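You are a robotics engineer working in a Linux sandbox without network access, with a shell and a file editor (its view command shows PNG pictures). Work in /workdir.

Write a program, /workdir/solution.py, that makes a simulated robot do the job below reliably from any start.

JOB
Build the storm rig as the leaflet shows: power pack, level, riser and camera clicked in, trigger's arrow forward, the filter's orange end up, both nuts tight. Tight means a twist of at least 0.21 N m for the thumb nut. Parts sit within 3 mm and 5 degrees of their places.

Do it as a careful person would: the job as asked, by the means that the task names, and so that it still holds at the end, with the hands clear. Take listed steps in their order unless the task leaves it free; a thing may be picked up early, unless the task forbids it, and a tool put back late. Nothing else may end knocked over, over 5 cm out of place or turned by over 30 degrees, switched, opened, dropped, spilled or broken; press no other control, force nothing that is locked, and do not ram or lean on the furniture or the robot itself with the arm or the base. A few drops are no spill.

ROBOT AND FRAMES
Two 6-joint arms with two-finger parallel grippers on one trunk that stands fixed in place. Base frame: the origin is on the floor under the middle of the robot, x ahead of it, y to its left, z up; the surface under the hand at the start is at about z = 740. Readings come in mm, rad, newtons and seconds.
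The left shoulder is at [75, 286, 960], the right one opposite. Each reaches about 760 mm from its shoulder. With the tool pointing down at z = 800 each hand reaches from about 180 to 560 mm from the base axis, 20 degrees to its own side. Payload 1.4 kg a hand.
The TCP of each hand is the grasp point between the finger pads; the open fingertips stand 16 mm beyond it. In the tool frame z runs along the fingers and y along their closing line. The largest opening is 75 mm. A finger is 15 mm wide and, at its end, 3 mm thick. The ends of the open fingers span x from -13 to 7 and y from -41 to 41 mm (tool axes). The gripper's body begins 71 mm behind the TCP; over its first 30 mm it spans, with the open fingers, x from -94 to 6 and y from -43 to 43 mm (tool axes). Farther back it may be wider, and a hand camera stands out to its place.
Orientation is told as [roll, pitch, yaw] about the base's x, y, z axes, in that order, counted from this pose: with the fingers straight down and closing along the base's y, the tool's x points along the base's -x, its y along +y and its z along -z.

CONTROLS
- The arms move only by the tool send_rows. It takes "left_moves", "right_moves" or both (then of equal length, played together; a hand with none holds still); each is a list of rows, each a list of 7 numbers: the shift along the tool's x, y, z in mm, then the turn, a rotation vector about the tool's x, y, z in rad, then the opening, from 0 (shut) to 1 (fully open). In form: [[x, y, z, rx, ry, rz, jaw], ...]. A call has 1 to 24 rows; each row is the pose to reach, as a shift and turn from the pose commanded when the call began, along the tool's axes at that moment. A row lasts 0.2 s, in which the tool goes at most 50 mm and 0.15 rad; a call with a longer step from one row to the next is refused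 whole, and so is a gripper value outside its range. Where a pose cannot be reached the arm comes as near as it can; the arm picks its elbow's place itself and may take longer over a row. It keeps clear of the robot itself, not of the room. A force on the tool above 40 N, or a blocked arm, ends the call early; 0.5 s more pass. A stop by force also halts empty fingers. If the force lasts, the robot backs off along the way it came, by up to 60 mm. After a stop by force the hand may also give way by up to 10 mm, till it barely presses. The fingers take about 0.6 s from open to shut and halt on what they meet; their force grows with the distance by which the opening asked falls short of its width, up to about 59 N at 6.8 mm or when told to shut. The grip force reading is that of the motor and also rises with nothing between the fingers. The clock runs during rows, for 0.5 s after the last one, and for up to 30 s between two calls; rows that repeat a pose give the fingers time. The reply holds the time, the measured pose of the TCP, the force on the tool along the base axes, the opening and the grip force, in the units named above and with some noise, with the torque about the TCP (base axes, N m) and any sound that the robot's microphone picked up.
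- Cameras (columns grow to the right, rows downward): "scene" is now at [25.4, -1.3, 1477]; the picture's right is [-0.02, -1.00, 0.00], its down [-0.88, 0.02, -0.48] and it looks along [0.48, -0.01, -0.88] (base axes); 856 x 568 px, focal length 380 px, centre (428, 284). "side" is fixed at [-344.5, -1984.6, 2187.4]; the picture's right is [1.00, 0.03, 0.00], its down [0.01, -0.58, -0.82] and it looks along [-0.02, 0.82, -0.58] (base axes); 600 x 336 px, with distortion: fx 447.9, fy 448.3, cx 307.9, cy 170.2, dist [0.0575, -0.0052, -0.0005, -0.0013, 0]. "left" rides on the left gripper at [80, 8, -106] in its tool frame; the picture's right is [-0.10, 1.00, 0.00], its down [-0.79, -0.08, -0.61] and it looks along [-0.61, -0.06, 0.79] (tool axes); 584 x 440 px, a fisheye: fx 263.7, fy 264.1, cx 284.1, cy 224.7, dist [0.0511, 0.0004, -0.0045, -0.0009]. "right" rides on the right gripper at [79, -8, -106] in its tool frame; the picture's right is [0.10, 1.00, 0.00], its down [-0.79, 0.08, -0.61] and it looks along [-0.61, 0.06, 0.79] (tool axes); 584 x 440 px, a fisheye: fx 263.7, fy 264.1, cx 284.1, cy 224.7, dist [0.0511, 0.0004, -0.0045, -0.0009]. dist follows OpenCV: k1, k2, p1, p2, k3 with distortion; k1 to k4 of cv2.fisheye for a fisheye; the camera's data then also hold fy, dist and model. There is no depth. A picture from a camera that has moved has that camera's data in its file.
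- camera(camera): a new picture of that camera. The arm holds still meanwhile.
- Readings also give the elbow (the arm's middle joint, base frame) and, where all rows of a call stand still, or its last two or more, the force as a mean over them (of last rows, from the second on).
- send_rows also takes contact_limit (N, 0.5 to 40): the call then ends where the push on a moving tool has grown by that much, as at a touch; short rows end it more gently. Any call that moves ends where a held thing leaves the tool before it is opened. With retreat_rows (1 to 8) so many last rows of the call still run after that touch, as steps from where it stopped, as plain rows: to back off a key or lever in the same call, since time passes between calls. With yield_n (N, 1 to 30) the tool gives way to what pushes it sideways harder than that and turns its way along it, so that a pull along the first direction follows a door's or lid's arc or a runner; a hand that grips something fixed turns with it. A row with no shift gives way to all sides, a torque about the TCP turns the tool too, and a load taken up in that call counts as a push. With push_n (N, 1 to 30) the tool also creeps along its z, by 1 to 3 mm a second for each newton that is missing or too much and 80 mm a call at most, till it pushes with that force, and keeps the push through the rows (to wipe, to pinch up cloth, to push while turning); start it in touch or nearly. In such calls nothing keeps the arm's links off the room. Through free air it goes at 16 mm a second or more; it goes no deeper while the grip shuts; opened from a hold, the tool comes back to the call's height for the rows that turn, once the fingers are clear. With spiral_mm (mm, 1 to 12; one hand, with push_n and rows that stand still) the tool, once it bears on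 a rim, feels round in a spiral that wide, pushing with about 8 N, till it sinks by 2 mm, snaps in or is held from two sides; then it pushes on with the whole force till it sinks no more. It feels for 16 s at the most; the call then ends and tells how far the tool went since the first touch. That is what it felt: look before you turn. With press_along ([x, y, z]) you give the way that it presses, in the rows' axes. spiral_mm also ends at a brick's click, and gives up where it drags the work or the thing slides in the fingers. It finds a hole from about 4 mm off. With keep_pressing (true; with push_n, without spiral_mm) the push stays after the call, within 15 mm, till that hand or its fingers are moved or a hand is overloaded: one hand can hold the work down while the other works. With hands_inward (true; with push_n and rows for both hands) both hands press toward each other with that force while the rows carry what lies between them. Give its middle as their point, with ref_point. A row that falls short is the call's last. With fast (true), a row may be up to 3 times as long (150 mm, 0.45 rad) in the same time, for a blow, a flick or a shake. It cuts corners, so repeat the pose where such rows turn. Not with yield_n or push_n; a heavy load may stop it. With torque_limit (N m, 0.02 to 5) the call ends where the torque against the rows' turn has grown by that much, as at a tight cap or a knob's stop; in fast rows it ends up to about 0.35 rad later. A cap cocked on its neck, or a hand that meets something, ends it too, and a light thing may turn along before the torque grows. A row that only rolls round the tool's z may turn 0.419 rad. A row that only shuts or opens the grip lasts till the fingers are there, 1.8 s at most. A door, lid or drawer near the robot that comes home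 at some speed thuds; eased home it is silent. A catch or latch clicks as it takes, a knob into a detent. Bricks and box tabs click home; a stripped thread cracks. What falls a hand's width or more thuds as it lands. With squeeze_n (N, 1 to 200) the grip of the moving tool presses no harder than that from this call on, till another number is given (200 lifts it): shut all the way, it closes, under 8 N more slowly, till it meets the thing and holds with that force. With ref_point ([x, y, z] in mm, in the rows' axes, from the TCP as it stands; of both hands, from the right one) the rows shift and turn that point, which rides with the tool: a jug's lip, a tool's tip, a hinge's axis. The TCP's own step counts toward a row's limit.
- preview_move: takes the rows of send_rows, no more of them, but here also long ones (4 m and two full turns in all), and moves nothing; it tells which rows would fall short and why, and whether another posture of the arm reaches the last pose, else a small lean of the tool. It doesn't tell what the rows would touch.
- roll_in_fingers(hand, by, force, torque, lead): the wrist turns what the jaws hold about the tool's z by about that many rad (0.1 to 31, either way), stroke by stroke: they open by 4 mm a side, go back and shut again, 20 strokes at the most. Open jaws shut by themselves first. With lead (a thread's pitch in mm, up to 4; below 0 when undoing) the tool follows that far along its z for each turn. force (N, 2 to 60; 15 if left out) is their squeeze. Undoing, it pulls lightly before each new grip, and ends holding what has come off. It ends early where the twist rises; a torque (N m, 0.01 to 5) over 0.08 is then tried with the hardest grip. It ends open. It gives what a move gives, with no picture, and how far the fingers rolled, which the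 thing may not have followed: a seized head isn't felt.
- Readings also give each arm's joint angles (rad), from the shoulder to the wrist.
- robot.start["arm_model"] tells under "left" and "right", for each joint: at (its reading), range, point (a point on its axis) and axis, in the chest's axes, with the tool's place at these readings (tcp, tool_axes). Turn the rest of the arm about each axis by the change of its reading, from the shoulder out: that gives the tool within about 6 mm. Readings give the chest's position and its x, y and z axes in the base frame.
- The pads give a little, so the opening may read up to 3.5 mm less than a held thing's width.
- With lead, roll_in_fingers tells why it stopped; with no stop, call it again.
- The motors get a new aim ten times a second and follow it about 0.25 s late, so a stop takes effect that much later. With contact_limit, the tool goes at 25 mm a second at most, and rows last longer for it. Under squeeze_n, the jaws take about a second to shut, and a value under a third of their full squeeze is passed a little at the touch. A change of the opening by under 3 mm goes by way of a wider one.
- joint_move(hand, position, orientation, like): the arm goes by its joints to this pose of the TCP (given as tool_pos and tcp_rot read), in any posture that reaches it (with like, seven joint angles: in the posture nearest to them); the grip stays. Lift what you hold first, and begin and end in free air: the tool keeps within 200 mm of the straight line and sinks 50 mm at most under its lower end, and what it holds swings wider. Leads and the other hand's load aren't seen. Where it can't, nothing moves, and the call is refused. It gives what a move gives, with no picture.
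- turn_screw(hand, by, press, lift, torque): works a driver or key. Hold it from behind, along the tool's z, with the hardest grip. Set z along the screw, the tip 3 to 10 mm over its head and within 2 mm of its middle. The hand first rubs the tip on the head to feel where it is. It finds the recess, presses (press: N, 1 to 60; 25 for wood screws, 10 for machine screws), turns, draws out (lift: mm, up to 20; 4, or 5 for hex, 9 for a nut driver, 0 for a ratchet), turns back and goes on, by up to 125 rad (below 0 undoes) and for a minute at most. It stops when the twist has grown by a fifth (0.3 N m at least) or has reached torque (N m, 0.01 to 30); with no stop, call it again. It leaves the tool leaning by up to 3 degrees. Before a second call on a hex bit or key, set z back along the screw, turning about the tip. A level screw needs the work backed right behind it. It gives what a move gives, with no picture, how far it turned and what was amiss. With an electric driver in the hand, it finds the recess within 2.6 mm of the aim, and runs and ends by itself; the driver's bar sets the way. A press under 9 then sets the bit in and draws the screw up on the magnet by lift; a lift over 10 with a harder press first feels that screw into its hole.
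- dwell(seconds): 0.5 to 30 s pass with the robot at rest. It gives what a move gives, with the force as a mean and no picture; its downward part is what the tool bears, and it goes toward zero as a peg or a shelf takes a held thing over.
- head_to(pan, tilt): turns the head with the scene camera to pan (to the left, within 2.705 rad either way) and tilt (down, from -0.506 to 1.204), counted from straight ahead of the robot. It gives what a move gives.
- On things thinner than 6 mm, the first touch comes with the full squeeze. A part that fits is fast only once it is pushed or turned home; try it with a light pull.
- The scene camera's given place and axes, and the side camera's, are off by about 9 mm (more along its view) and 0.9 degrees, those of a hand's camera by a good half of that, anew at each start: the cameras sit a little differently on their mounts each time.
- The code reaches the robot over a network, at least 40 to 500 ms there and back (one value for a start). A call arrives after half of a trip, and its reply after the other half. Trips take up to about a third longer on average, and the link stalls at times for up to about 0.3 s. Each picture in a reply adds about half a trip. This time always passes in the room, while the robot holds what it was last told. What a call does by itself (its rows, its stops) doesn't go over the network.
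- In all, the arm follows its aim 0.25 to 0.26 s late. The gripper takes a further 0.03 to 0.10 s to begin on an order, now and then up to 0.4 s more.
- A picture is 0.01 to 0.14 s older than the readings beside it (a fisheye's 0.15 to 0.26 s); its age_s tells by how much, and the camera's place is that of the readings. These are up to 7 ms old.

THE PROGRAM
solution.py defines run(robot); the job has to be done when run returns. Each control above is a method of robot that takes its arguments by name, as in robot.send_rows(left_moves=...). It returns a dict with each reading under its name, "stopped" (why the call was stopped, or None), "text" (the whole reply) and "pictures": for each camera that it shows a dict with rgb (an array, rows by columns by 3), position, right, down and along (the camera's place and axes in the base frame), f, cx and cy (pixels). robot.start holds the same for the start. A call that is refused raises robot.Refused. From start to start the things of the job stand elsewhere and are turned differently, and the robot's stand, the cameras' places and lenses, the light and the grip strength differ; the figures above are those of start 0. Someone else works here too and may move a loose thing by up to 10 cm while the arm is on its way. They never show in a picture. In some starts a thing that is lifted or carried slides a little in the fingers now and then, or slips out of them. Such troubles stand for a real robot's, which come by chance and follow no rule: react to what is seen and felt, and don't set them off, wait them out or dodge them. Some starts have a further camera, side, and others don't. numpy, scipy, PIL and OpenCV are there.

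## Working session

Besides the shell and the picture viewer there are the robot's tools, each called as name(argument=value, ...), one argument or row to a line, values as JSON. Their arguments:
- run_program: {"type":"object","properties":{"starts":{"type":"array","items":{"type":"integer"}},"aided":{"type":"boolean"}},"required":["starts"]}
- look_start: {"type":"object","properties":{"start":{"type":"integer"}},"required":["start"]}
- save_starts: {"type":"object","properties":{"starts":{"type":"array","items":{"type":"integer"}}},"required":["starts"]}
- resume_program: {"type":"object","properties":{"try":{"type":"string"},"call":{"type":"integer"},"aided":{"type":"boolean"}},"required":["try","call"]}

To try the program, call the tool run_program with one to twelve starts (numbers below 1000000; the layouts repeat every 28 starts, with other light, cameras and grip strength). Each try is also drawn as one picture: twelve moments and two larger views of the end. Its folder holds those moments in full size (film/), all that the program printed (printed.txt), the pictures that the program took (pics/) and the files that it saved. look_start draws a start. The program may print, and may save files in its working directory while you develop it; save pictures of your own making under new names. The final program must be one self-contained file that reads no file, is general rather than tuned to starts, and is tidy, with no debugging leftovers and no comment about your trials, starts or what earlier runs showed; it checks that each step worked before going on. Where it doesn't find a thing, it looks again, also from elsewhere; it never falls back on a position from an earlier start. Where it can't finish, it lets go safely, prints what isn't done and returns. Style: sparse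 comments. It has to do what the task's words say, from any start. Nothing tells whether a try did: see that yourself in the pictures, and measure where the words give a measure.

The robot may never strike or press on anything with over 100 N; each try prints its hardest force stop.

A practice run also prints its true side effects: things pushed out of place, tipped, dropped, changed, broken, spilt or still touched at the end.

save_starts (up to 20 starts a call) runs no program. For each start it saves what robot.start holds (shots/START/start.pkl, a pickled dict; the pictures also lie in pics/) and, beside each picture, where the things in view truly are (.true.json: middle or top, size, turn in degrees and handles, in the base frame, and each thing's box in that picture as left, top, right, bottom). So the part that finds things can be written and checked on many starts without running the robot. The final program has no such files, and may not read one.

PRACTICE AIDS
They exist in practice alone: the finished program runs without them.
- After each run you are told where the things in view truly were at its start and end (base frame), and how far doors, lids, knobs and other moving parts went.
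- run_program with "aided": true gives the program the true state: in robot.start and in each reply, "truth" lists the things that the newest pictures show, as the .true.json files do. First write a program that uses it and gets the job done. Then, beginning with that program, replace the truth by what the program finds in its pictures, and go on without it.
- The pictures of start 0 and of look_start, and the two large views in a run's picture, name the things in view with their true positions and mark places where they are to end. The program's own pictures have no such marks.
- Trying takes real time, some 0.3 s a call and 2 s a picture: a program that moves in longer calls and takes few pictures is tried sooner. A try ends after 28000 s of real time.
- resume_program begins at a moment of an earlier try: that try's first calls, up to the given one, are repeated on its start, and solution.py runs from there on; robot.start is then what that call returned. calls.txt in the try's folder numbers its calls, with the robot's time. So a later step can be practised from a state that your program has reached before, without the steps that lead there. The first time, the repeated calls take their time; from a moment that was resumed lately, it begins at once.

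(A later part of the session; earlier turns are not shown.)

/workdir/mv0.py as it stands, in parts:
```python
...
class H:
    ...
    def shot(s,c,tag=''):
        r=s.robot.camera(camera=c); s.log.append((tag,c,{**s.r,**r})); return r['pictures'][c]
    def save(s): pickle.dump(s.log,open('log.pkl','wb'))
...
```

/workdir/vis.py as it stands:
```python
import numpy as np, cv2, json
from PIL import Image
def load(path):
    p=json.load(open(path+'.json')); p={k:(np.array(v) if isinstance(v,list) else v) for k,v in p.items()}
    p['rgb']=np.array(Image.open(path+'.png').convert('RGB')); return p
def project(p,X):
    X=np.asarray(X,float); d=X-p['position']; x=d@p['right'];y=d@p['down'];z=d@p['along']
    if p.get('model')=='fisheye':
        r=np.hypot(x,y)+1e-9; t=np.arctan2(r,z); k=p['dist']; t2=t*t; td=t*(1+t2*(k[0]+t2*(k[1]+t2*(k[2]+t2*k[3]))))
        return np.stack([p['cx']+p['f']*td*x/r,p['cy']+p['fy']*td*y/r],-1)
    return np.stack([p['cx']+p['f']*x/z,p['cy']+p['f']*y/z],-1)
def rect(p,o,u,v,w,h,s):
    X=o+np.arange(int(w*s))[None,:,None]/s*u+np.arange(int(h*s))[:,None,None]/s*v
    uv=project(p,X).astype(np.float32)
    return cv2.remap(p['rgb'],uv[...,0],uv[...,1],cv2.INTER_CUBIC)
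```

run_program(
  starts=[0,12,14,3],
  aided=true,
)

```text
start 0: the program ran to its end; ended at 36 s after 21 calls; force stops 0; side effects: none; picture: runs/007_start0/film.png
truly, at the start (base frame, mm): ground plate middle [381.0, -42.0, 760.0], turned -95.0 degrees; lightning trigger middle [240.0, -184.0, 755.0], turned 68.0 degrees; filter holder middle [346.0, -419.0, 781.0], turned -78.0 degrees; square dark filter middle [414.0, -430.0, 782.0], turned -90.0 degrees; tall graduated filter middle [455.0, -430.0, 795.0], turned -90.0 degrees; round weight middle [693.0, 200.0, 748.0], turned -71.0 degrees; round weight middle [562.0, -13.0, 748.0], turned 179.0 degrees; roof post middle [505.0, 370.0, 847.0], turned -90.0 degrees; roof post middle [505.0, 300.0, 847.0], turned -90.0 degrees; rain roof middle [352.0, 261.0, 752.0], turned -88.0 degrees; camera riser middle [569.0, -380.0, 766.0], turned 99.0 degrees; power pack middle [575.0, -196.0, 760.0], turned -81.0 degrees; bubble level middle [235.0, -101.0, 750.0], turned -37.0 degrees; silver camera middle [446.0, -267.0, 788.0], turned 100.0 degrees; thumb nut middle [501.0, 212.0, 747.0], turned 5.0 degrees; thumb nut middle [238.0, 5.0, 747.0], turned -110.0 degrees
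truly, at the end (base frame, mm): ground plate middle [381.0, -42.0, 760.0], turned -95.0 degrees; lightning trigger middle [240.0, -184.0, 755.0], turned 68.0 degrees; filter holder middle [346.0, -419.0, 781.0], turned -78.0 degrees; square dark filter middle [414.0, -430.0, 782.0], turned -90.0 degrees; tall graduated filter middle [455.0, -430.0, 795.0], turned -90.0 degrees; round weight middle [693.0, 200.0, 748.0], turned -71.0 degrees; round weight middle [562.0, -13.0, 748.0], turned 179.0 degrees; roof post middle [505.0, 370.0, 847.0], turned -90.0 degrees; roof post middle [505.0, 300.0, 847.0], turned -90.0 degrees; rain roof middle [352.0, 261.0, 752.0], turned -88.0 degrees; camera riser middle [569.0, -380.0, 766.0], turned 99.0 degrees; power pack middle [575.0, -196.0, 760.0], turned -81.0 degrees; bubble level middle [235.0, -101.0, 750.0], turned -37.0 degrees; silver camera middle [446.0, -267.0, 788.0], turned 100.0 degrees; thumb nut middle [501.0, 212.0, 747.0], turned 5.0 degrees; thumb nut middle [238.0, 5.0, 747.0], turned -110.0 degrees
off right None [-4.81299443 -0.72579287  9.2       ] 1 {'left_joint angles': [-1.002, -0.063, 0.0, 1.887, 1.318, 1.576, -0.099], 'right_joint angles': [0.838, 0.113, 0.0, 2.393, 0.639, 1.564, -0.935]}
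off right None [  1.11606688   4.44590977 106.22908346] 17 {'left_joint angles': [-1.002, -0.063, 0.0, 1.887, 1.318, 1.576, -0.099], 'right_joint angles': [0.595, -0.553, 0.0, 2.56, 0.607, 1.532, -0.178]}
off right None [ -2.71952181   1.38994203 105.92876121] 14 {'left_joint angles': [-1.002, -0.063, 0.0, 1.887, 1.318, 1.576, -0.099], 'right_joint angles': [0.595, -0.553, 0.0, 2.56, 0.607, 1.532, -0.18]}
off right None [-75.32031222 177.43502876  -1.7       ] 24 {'left_joint angles': [-1.002, -0.063, 0.0, 1.887, 1.318, 1.576, -0.099], 'right_joint angles': [0.12, -0.211, 0.0, 2.32, 1.127, 1.1, -2.051]}

start 12: the program ran to its end; ended at 112 s after 56 calls; force stops 0; side effects: none; picture: runs/007_start12/film.png
truly, at the start (base frame, mm): ground plate middle [417.0, -122.0, 760.0], turned -85.0 degrees; lightning trigger middle [625.0, -403.0, 755.0], turned 44.0 degrees; filter holder middle [264.0, -500.0, 781.0], turned 108.0 degrees; square dark filter middle [414.0, -530.0, 782.0], turned -90.0 degrees; tall graduated filter middle [455.0, -530.0, 795.0], turned -90.0 degrees; round weight middle [579.0, 44.0, 748.0], turned -25.0 degrees; round weight middle [628.0, 241.0, 748.0], turned -12.0 degrees; roof post middle [505.0, 270.0, 847.0], turned -90.0 degrees; roof post middle [505.0, 200.0, 847.0], turned -90.0 degrees; rain roof middle [338.0, 182.0, 752.0], turned -111.0 degrees; camera riser middle [308.0, -364.0, 766.0], turned 115.0 degrees; power pack middle [605.0, -158.0, 760.0], turned 100.0 degrees; bubble level middle [228.0, -302.0, 750.0], turned 53.0 degrees; silver camera middle [460.0, -356.0, 788.0], turned 129.0 degrees; thumb nut middle [243.0, -57.0, 747.0], turned -138.0 degrees; thumb nut middle [255.0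, -181.0, 747.0], turned -135.0 degrees
truly, at the end (base frame, mm): ground plate middle [417.0, -122.0, 760.0], turned -85.0 degrees; lightning trigger middle [625.0, -403.0, 755.0], turned 44.0 degrees; filter holder middle [264.0, -500.0, 781.0], turned 108.0 degrees; square dark filter middle [414.0, -530.0, 782.0], turned -90.0 degrees; tall graduated filter middle [455.0, -530.0, 795.0], turned -90.0 degrees; round weight middle [579.0, 44.0, 748.0], turned -25.0 degrees; round weight middle [628.0, 241.0, 748.0], turned -12.0 degrees; roof post middle [505.0, 270.0, 847.0], turned -90.0 degrees; roof post middle [505.0, 200.0, 847.0], turned -90.0 degrees; rain roof middle [338.0, 182.0, 752.0], turned -111.0 degrees; camera riser middle [308.0, -364.0, 766.0], turned 115.0 degrees; power pack middle [605.0, -158.0, 760.0], turned 100.0 degrees; bubble level middle [228.0, -302.0, 750.0], turned 53.0 degrees; silver camera middle [460.0, -356.0, 788.0], turned 129.0 degrees; thumb nut middle [243.0, -57.0, 747.0], turned -138.0 degrees; thumb nut middle [255.0, -181.0, 747.0], turned -135.0 degrees
off right None [85.03868894 31.04358704 60.76729225] 16 {'left_joint angles': [-1.0, -0.063, 0.0, 1.888, 1.318, 1.574, -0.099], 'right_joint angles': [0.157, -0.572, 0.0, 2.595, 0.511, 1.63, 0.087]}
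off right None [-1.11545044 -1.16327489 31.02908346] 11 {'left_joint angles': [-1.0, -0.063, 0.0, 1.888, 1.318, 1.573, -0.101], 'right_joint angles': [0.539, -0.346, 0.0, 2.85, 0.049, 1.562, -0.003]}
off right None [-57.02357677 -34.18156736  81.42822978] 14 {'left_joint angles': [-1.0, -0.063, 0.0, 1.888, 1.318, 1.573, -0.101], 'right_joint angles': [0.546, -0.559, 0.0, 2.616, 0.494, 1.564, 0.0]}

start 14: the program ran to its end; ended at 127 s after 56 calls; force stops 0; side effects: none; picture: runs/007_start14/film.png
truly, at the start (base frame, mm): ground plate middle [456.0, -131.0, 760.0], turned -93.0 degrees; lightning trigger middle [302.0, -371.0, 755.0], turned 46.0 degrees; filter holder middle [423.0, -609.0, 781.0], turned -17.0 degrees; square dark filter middle [464.0, -530.0, 782.0], turned -90.0 degrees; tall graduated filter middle [505.0, -530.0, 795.0], turned -90.0 degrees; round weight middle [672.0, 289.0, 748.0], turned 141.0 degrees; round weight middle [727.0, 177.0, 748.0], turned -172.0 degrees; roof post middle [555.0, 270.0, 847.0], turned -90.0 degrees; roof post middle [555.0, 200.0, 847.0], turned -90.0 degrees; rain roof middle [388.0, 281.0, 752.0], turned 10.0 degrees; camera riser middle [363.0, -502.0, 766.0], turned -120.0 degrees; power pack middle [618.0, -87.0, 760.0], turned 63.0 degrees; bubble level middle [288.0, -250.0, 750.0], turned -106.0 degrees; silver camera middle [452.0, -387.0, 788.0], turned 177.0 degrees; thumb nut middle [404.0, 134.0, 747.0], turned -25.0 degrees; thumb nut middle [287.0, -193.0, 747.0], turned -179.0 degrees
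truly, at the end (base frame, mm): ground plate middle [456.0, -131.0, 760.0], turned -93.0 degrees; lightning trigger middle [302.0, -371.0, 755.0], turned 46.0 degrees; filter holder middle [423.0, -609.0, 781.0], turned -17.0 degrees; square dark filter middle [464.0, -530.0, 782.0], turned -90.0 degrees; tall graduated filter middle [505.0, -530.0, 795.0], turned -90.0 degrees; round weight middle [672.0, 289.0, 748.0], turned 141.0 degrees; round weight middle [727.0, 177.0, 748.0], turned -172.0 degrees; roof post middle [555.0, 270.0, 847.0], turned -90.0 degrees; roof post middle [555.0, 200.0, 847.0], turned -90.0 degrees; rain roof middle [388.0, 281.0, 752.0], turned 10.0 degrees; camera riser middle [363.0, -502.0, 766.0], turned -120.0 degrees; power pack middle [618.0, -87.0, 760.0], turned 63.0 degrees; bubble level middle [288.0, -250.0, 750.0], turned -106.0 degrees; silver camera middle [452.0, -387.0, 788.0], turned 177.0 degrees; thumb nut middle [404.0, 134.0, 747.0], turned -25.0 degrees; thumb nut middle [287.0, -193.0, 747.0], turned -179.0 degrees
off right None [-2.55883446  1.52098036 22.32908346] 17 {'left_joint angles': [-1.002, -0.066, 0.0, 1.89, 1.314, 1.576, -0.098], 'right_joint angles': [-0.291, -0.229, 0.0, 2.787, -0.016, 1.557, 0.0]}
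off right None [ 1.83170374 -3.17462637 28.32908346] 16 {'left_joint angles': [-1.002, -0.066, 0.0, 1.89, 1.314, 1.574, -0.098], 'right_joint angles': [0.202, -0.305, 0.0, 2.826, 0.03, 1.573, -0.005]}
off right None [-3.74782258  2.74001314 32.92908346] 11 {'left_joint angles': [-1.002, -0.066, 0.0, 1.89, 1.314, 1.574, -0.098], 'right_joint angles': [0.459, -0.248, 0.0, 2.793, -0.009, 1.576, 0.012]}

start 3: the program ran to its end; ended at 90 s after 48 calls; force stops 0; side effects: none; picture: runs/007_start3/film.png
truly, at the start (base frame, mm): ground plate middle [440.0, -218.0, 760.0], turned -84.0 degrees; lightning trigger middle [566.0, -577.0, 755.0], turned -156.0 degrees; filter holder middle [357.0, -552.0, 781.0], turned 119.0 degrees; square dark filter middle [464.0, -580.0, 782.0], turned -90.0 degrees; tall graduated filter middle [505.0, -580.0, 795.0], turned -90.0 degrees; round weight middle [523.0, 27.0, 748.0], turned 12.0 degrees; round weight middle [728.0, 122.0, 748.0], turned 169.0 degrees; roof post middle [555.0, 220.0, 847.0], turned -90.0 degrees; roof post middle [555.0, 150.0, 847.0], turned -90.0 degrees; rain roof middle [374.0, 52.0, 752.0], turned -88.0 degrees; camera riser middle [409.0, -438.0, 766.0], turned 84.0 degrees; power pack middle [604.0, -215.0, 760.0], turned 89.0 degrees; bubble level middle [584.0, -329.0, 750.0], turned -57.0 degrees; silver camera middle [528.0, -426.0, 788.0], turned 5.0 degrees; thumb nut middle [298.0, -143.0, 747.0], turned -142.0 degrees; thumb nut middle [292.0, -412.0, 747.0], turned -113.0 degrees
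truly, at the end (base frame, mm): ground plate middle [440.0, -218.0, 760.0], turned -84.0 degrees; lightning trigger middle [566.0, -577.0, 755.0], turned -156.0 degrees; filter holder middle [357.0, -552.0, 781.0], turned 119.0 degrees; square dark filter middle [464.0, -580.0, 782.0], turned -90.0 degrees; tall graduated filter middle [505.0, -580.0, 795.0], turned -90.0 degrees; round weight middle [523.0, 27.0, 748.0], turned 12.0 degrees; round weight middle [728.0, 122.0, 748.0], turned 169.0 degrees; roof post middle [555.0, 220.0, 847.0], turned -90.0 degrees; roof post middle [555.0, 150.0, 847.0], turned -90.0 degrees; rain roof middle [374.0, 52.0, 752.0], turned -88.0 degrees; camera riser middle [409.0, -438.0, 766.0], turned 84.0 degrees; power pack middle [604.0, -215.0, 760.0], turned 89.0 degrees; bubble level middle [584.0, -329.0, 750.0], turned -57.0 degrees; silver camera middle [528.0, -426.0, 788.0], turned 5.0 degrees; thumb nut middle [298.0, -143.0, 747.0], turned -142.0 degrees; thumb nut middle [292.0, -412.0, 747.0], turned -113.0 degrees
off right None [ 2.13118403 -0.38401987 29.72908346] 14 {'left_joint angles': [-1.0, -0.072, 0.0, 1.894, 1.316, 1.576, -0.105], 'right_joint angles': [-0.445, -0.182, 0.0, 2.761, -0.044, 1.574, 0.0]}
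```

```bash
cd /workdir && cat >> vis.py <<'E'
import pickle,glob
def logs(pat):
    out=[]
    for f in sorted(glob.glob(f'runs/{pat}/log.pkl')):
        for tag,c,r in pickle.load(open(f,'rb')): out.append((f.split('/')[1],tag,c,r))
    return out
def virtual(p,c,span,n=520):
    a=c-p['position']; D=np.linalg.norm(a); a/=D
    u=-p['right']+(p['right']@a)*a; u/=np.linalg.norm(u); v=np.cross(a,u)
    return rect(p,c-span/2*(u+v),u,v,span,span,n/span+1e-6)[:n,:n]
def sheet(ims,cols,name='tmp/m.png'):
    ims=list(ims)
    while len(ims)%cols: ims.append(np.zeros_like(ims[0]))
    Image.fromarray(np.vstack([np.hstack(ims[i:i+cols]) for i in range(0,len(ims),cols)])).save(name)
E
cat > tmp/h.py <<'E'
import sys; sys.path.insert(0,'.')
from vis import *
name=sys.argv[1]; span=float(sys.argv[2]); n=int(sys.argv[3]); sel=eval(sys.argv[4]) if len(sys.argv)>4 else None
ims=[]
for i,(run,tag,c,r) in enumerate([l for l in logs('007*') if l[1]==name]):
    if sel and i not in sel: continue
    t=min((t for t in r['truth'] if t['name']==name),key=lambda t:t['centre'][1],default=None)
    if t is None: continue
    im=virtual(r['pictures'][c],np.array(t['centre']),span,n)
    im=(255*(im/255.)**.7).astype(np.uint8)
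    cv2.putText(im,str(i),(3,16),0,.6,(255,0,255),2); ims.append(im)
sheet(ims,int(sys.argv[5]) if len(sys.argv)>5 else 4)
E
python3 tmp/h.py 'silver camera' 190 380
```

```text
(no output)
```

View /workdir/tmp/m.png

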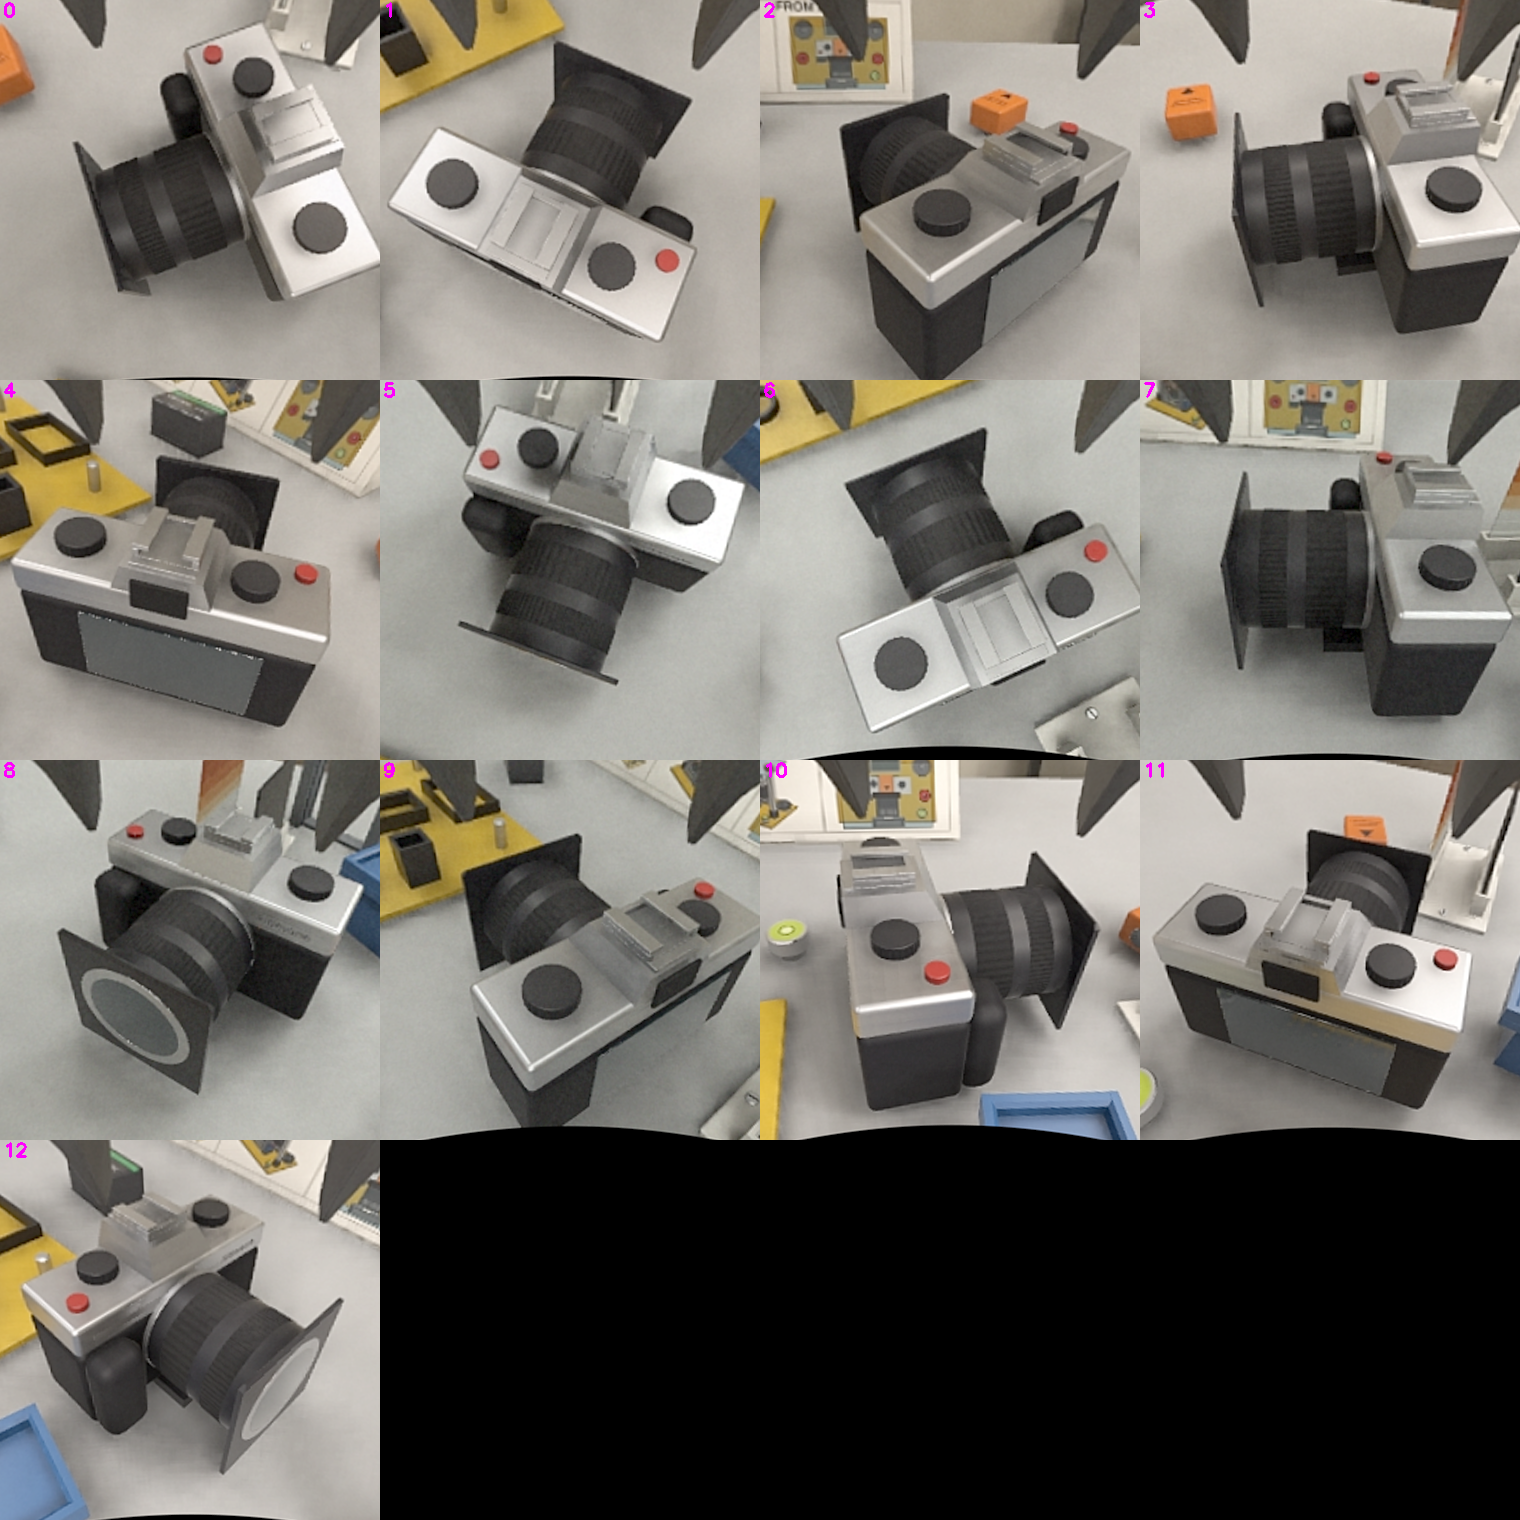

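```bash
cd /workdir && python3 tmp/h.py 'filter holder' 140 380 && cp tmp/m.png tmp/m1.png && python3 tmp/h.py 'camera riser' 110 300 None 5 && cp tmp/m.png tmp/m2.png && python3 tmp/h.py 'lightning trigger' 80 300 None 5 && cp tmp/m.png tmp/m3.png
```

```text
(no output)
```

View /workdir/tmp/m1.png

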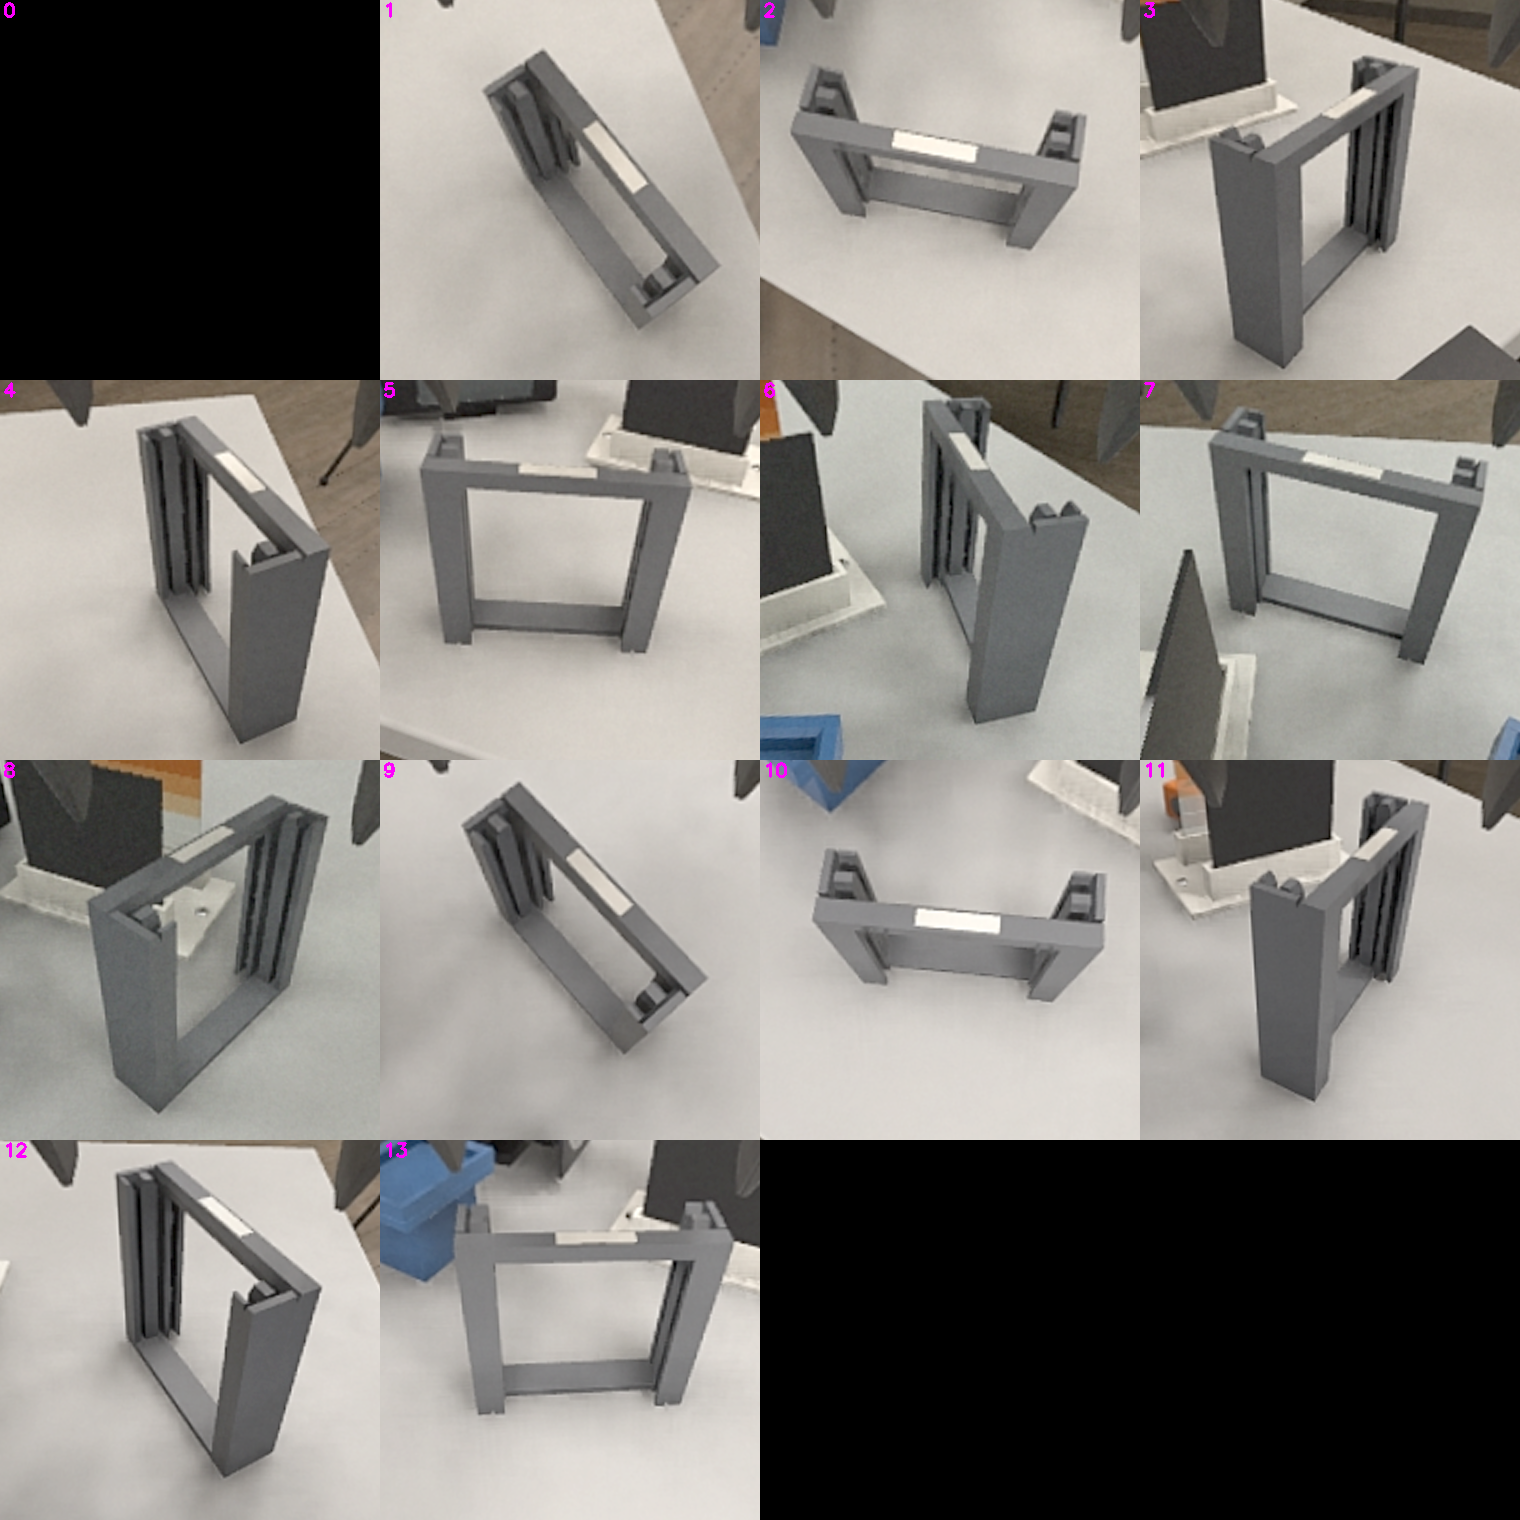

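View /workdir/tmp/m2.png

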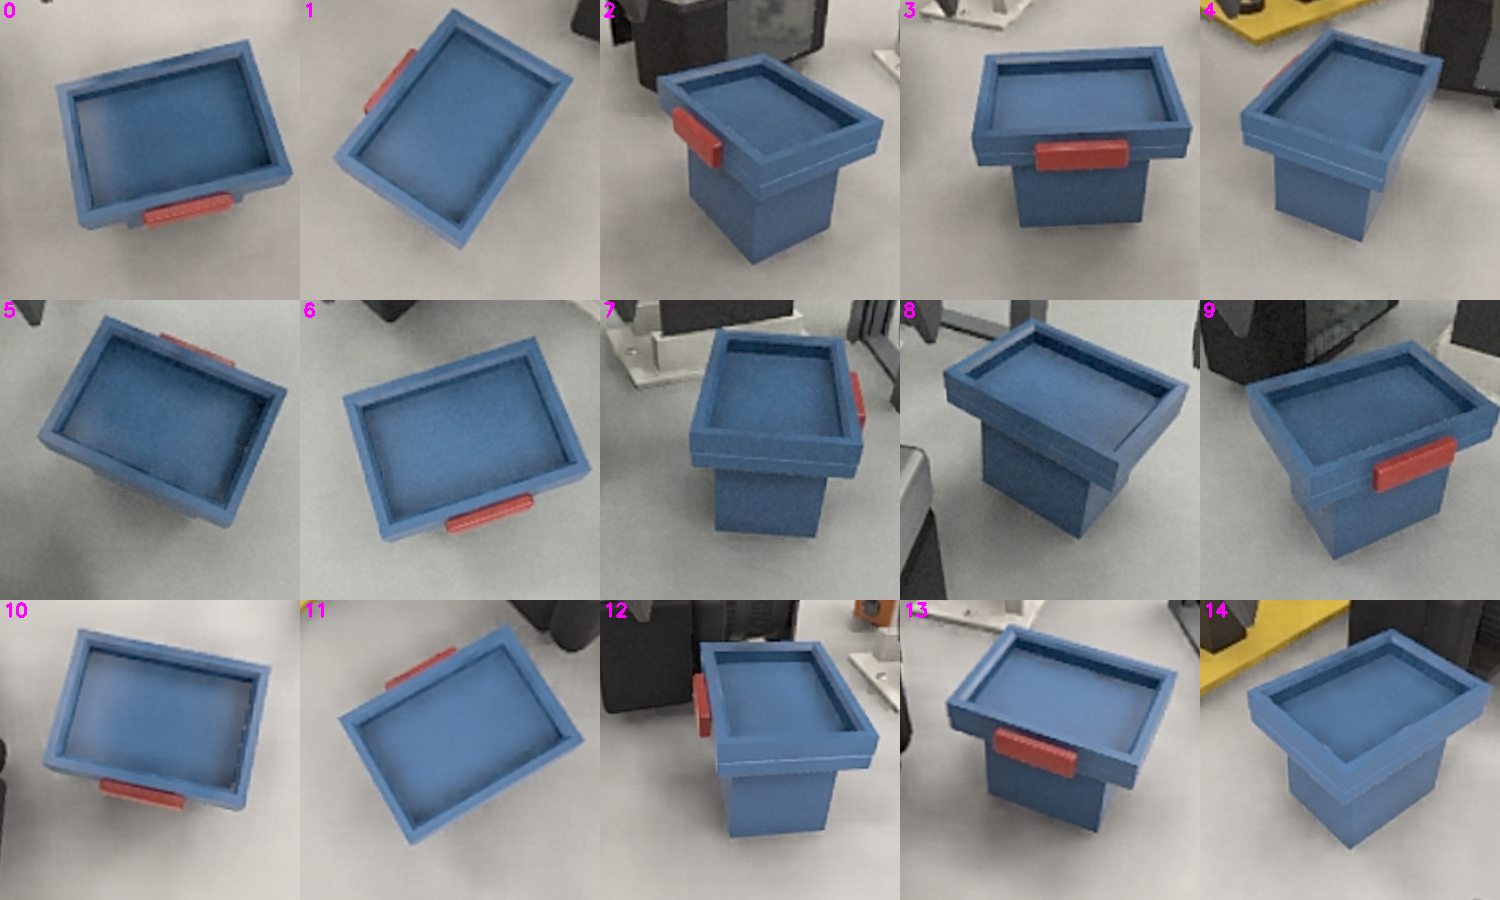

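View /workdir/tmp/m3.png

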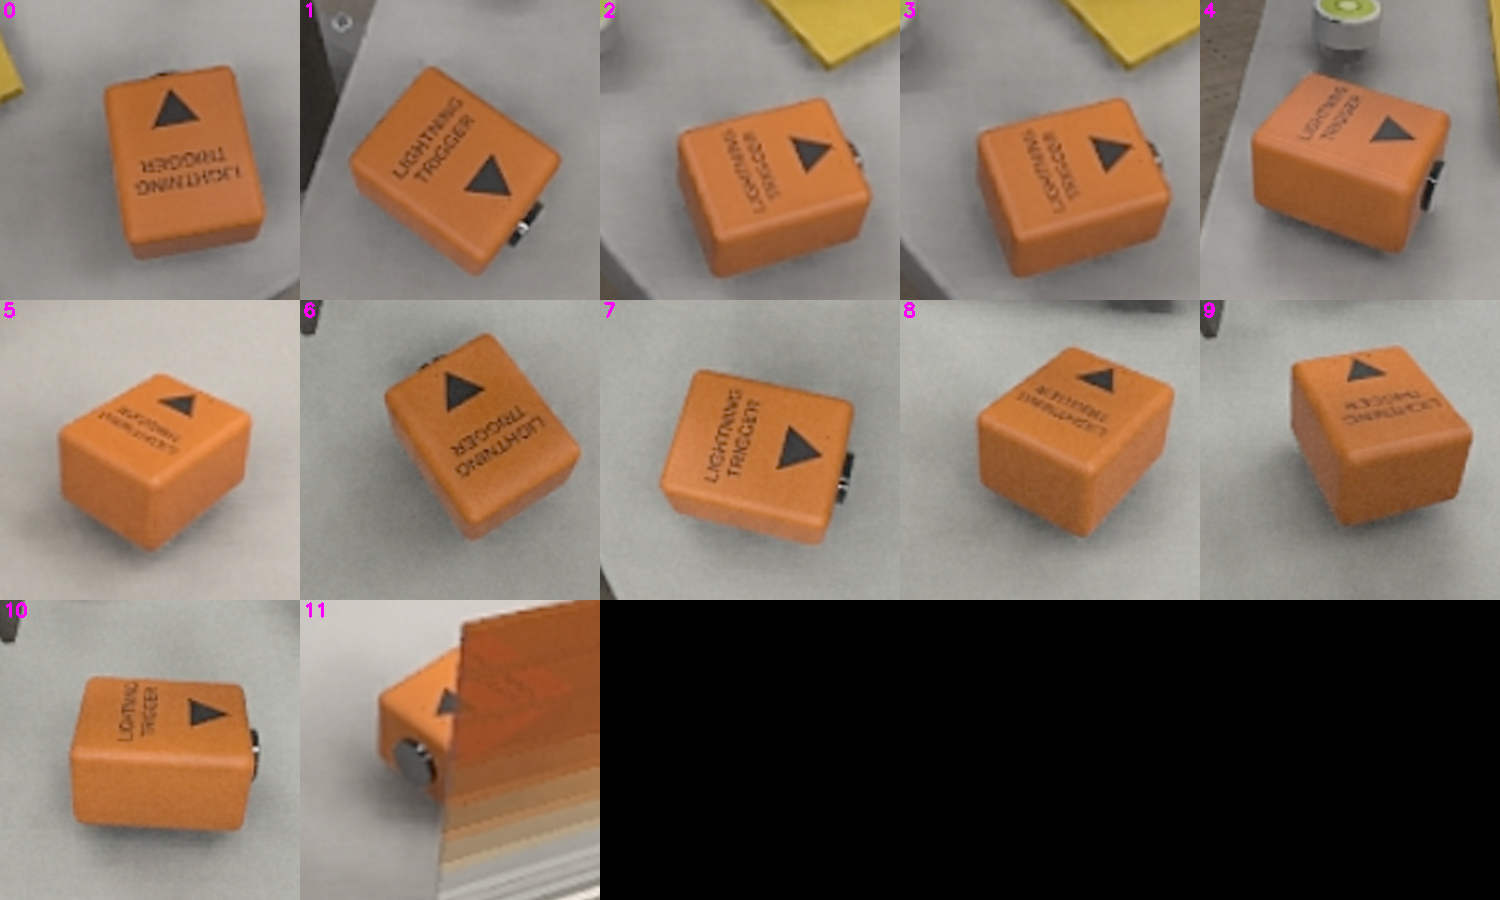

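```bash
cd /workdir && python3 tmp/h.py 'ground plate' 300 520 [0,1,2,6,7,8] 3 && cp tmp/m.png tmp/m1.png && python3 tmp/h.py 'power pack' 110 260 None 6 && cp tmp/m.png tmp/m2.png && python3 tmp/h.py 'bubble level' 50 260 None 6 && cp tmp/m.png tmp/m3.png && python3 tmp/h.py 'thumb nut' 50 260 None 6 && cp tmp/m.png tmp/m4.png && python3 tmp/h.py 'square dark filter' 200 260 None 6 && python3 -c "
from PIL import Image; import numpy as np
Image.fromarray(np.vstack([np.array(Image.open(f'tmp/{n}.png'))[:260] for n in ('m2','m3','m4','m')])).save('tmp/m2.png')"
```

```text
(no output)
```

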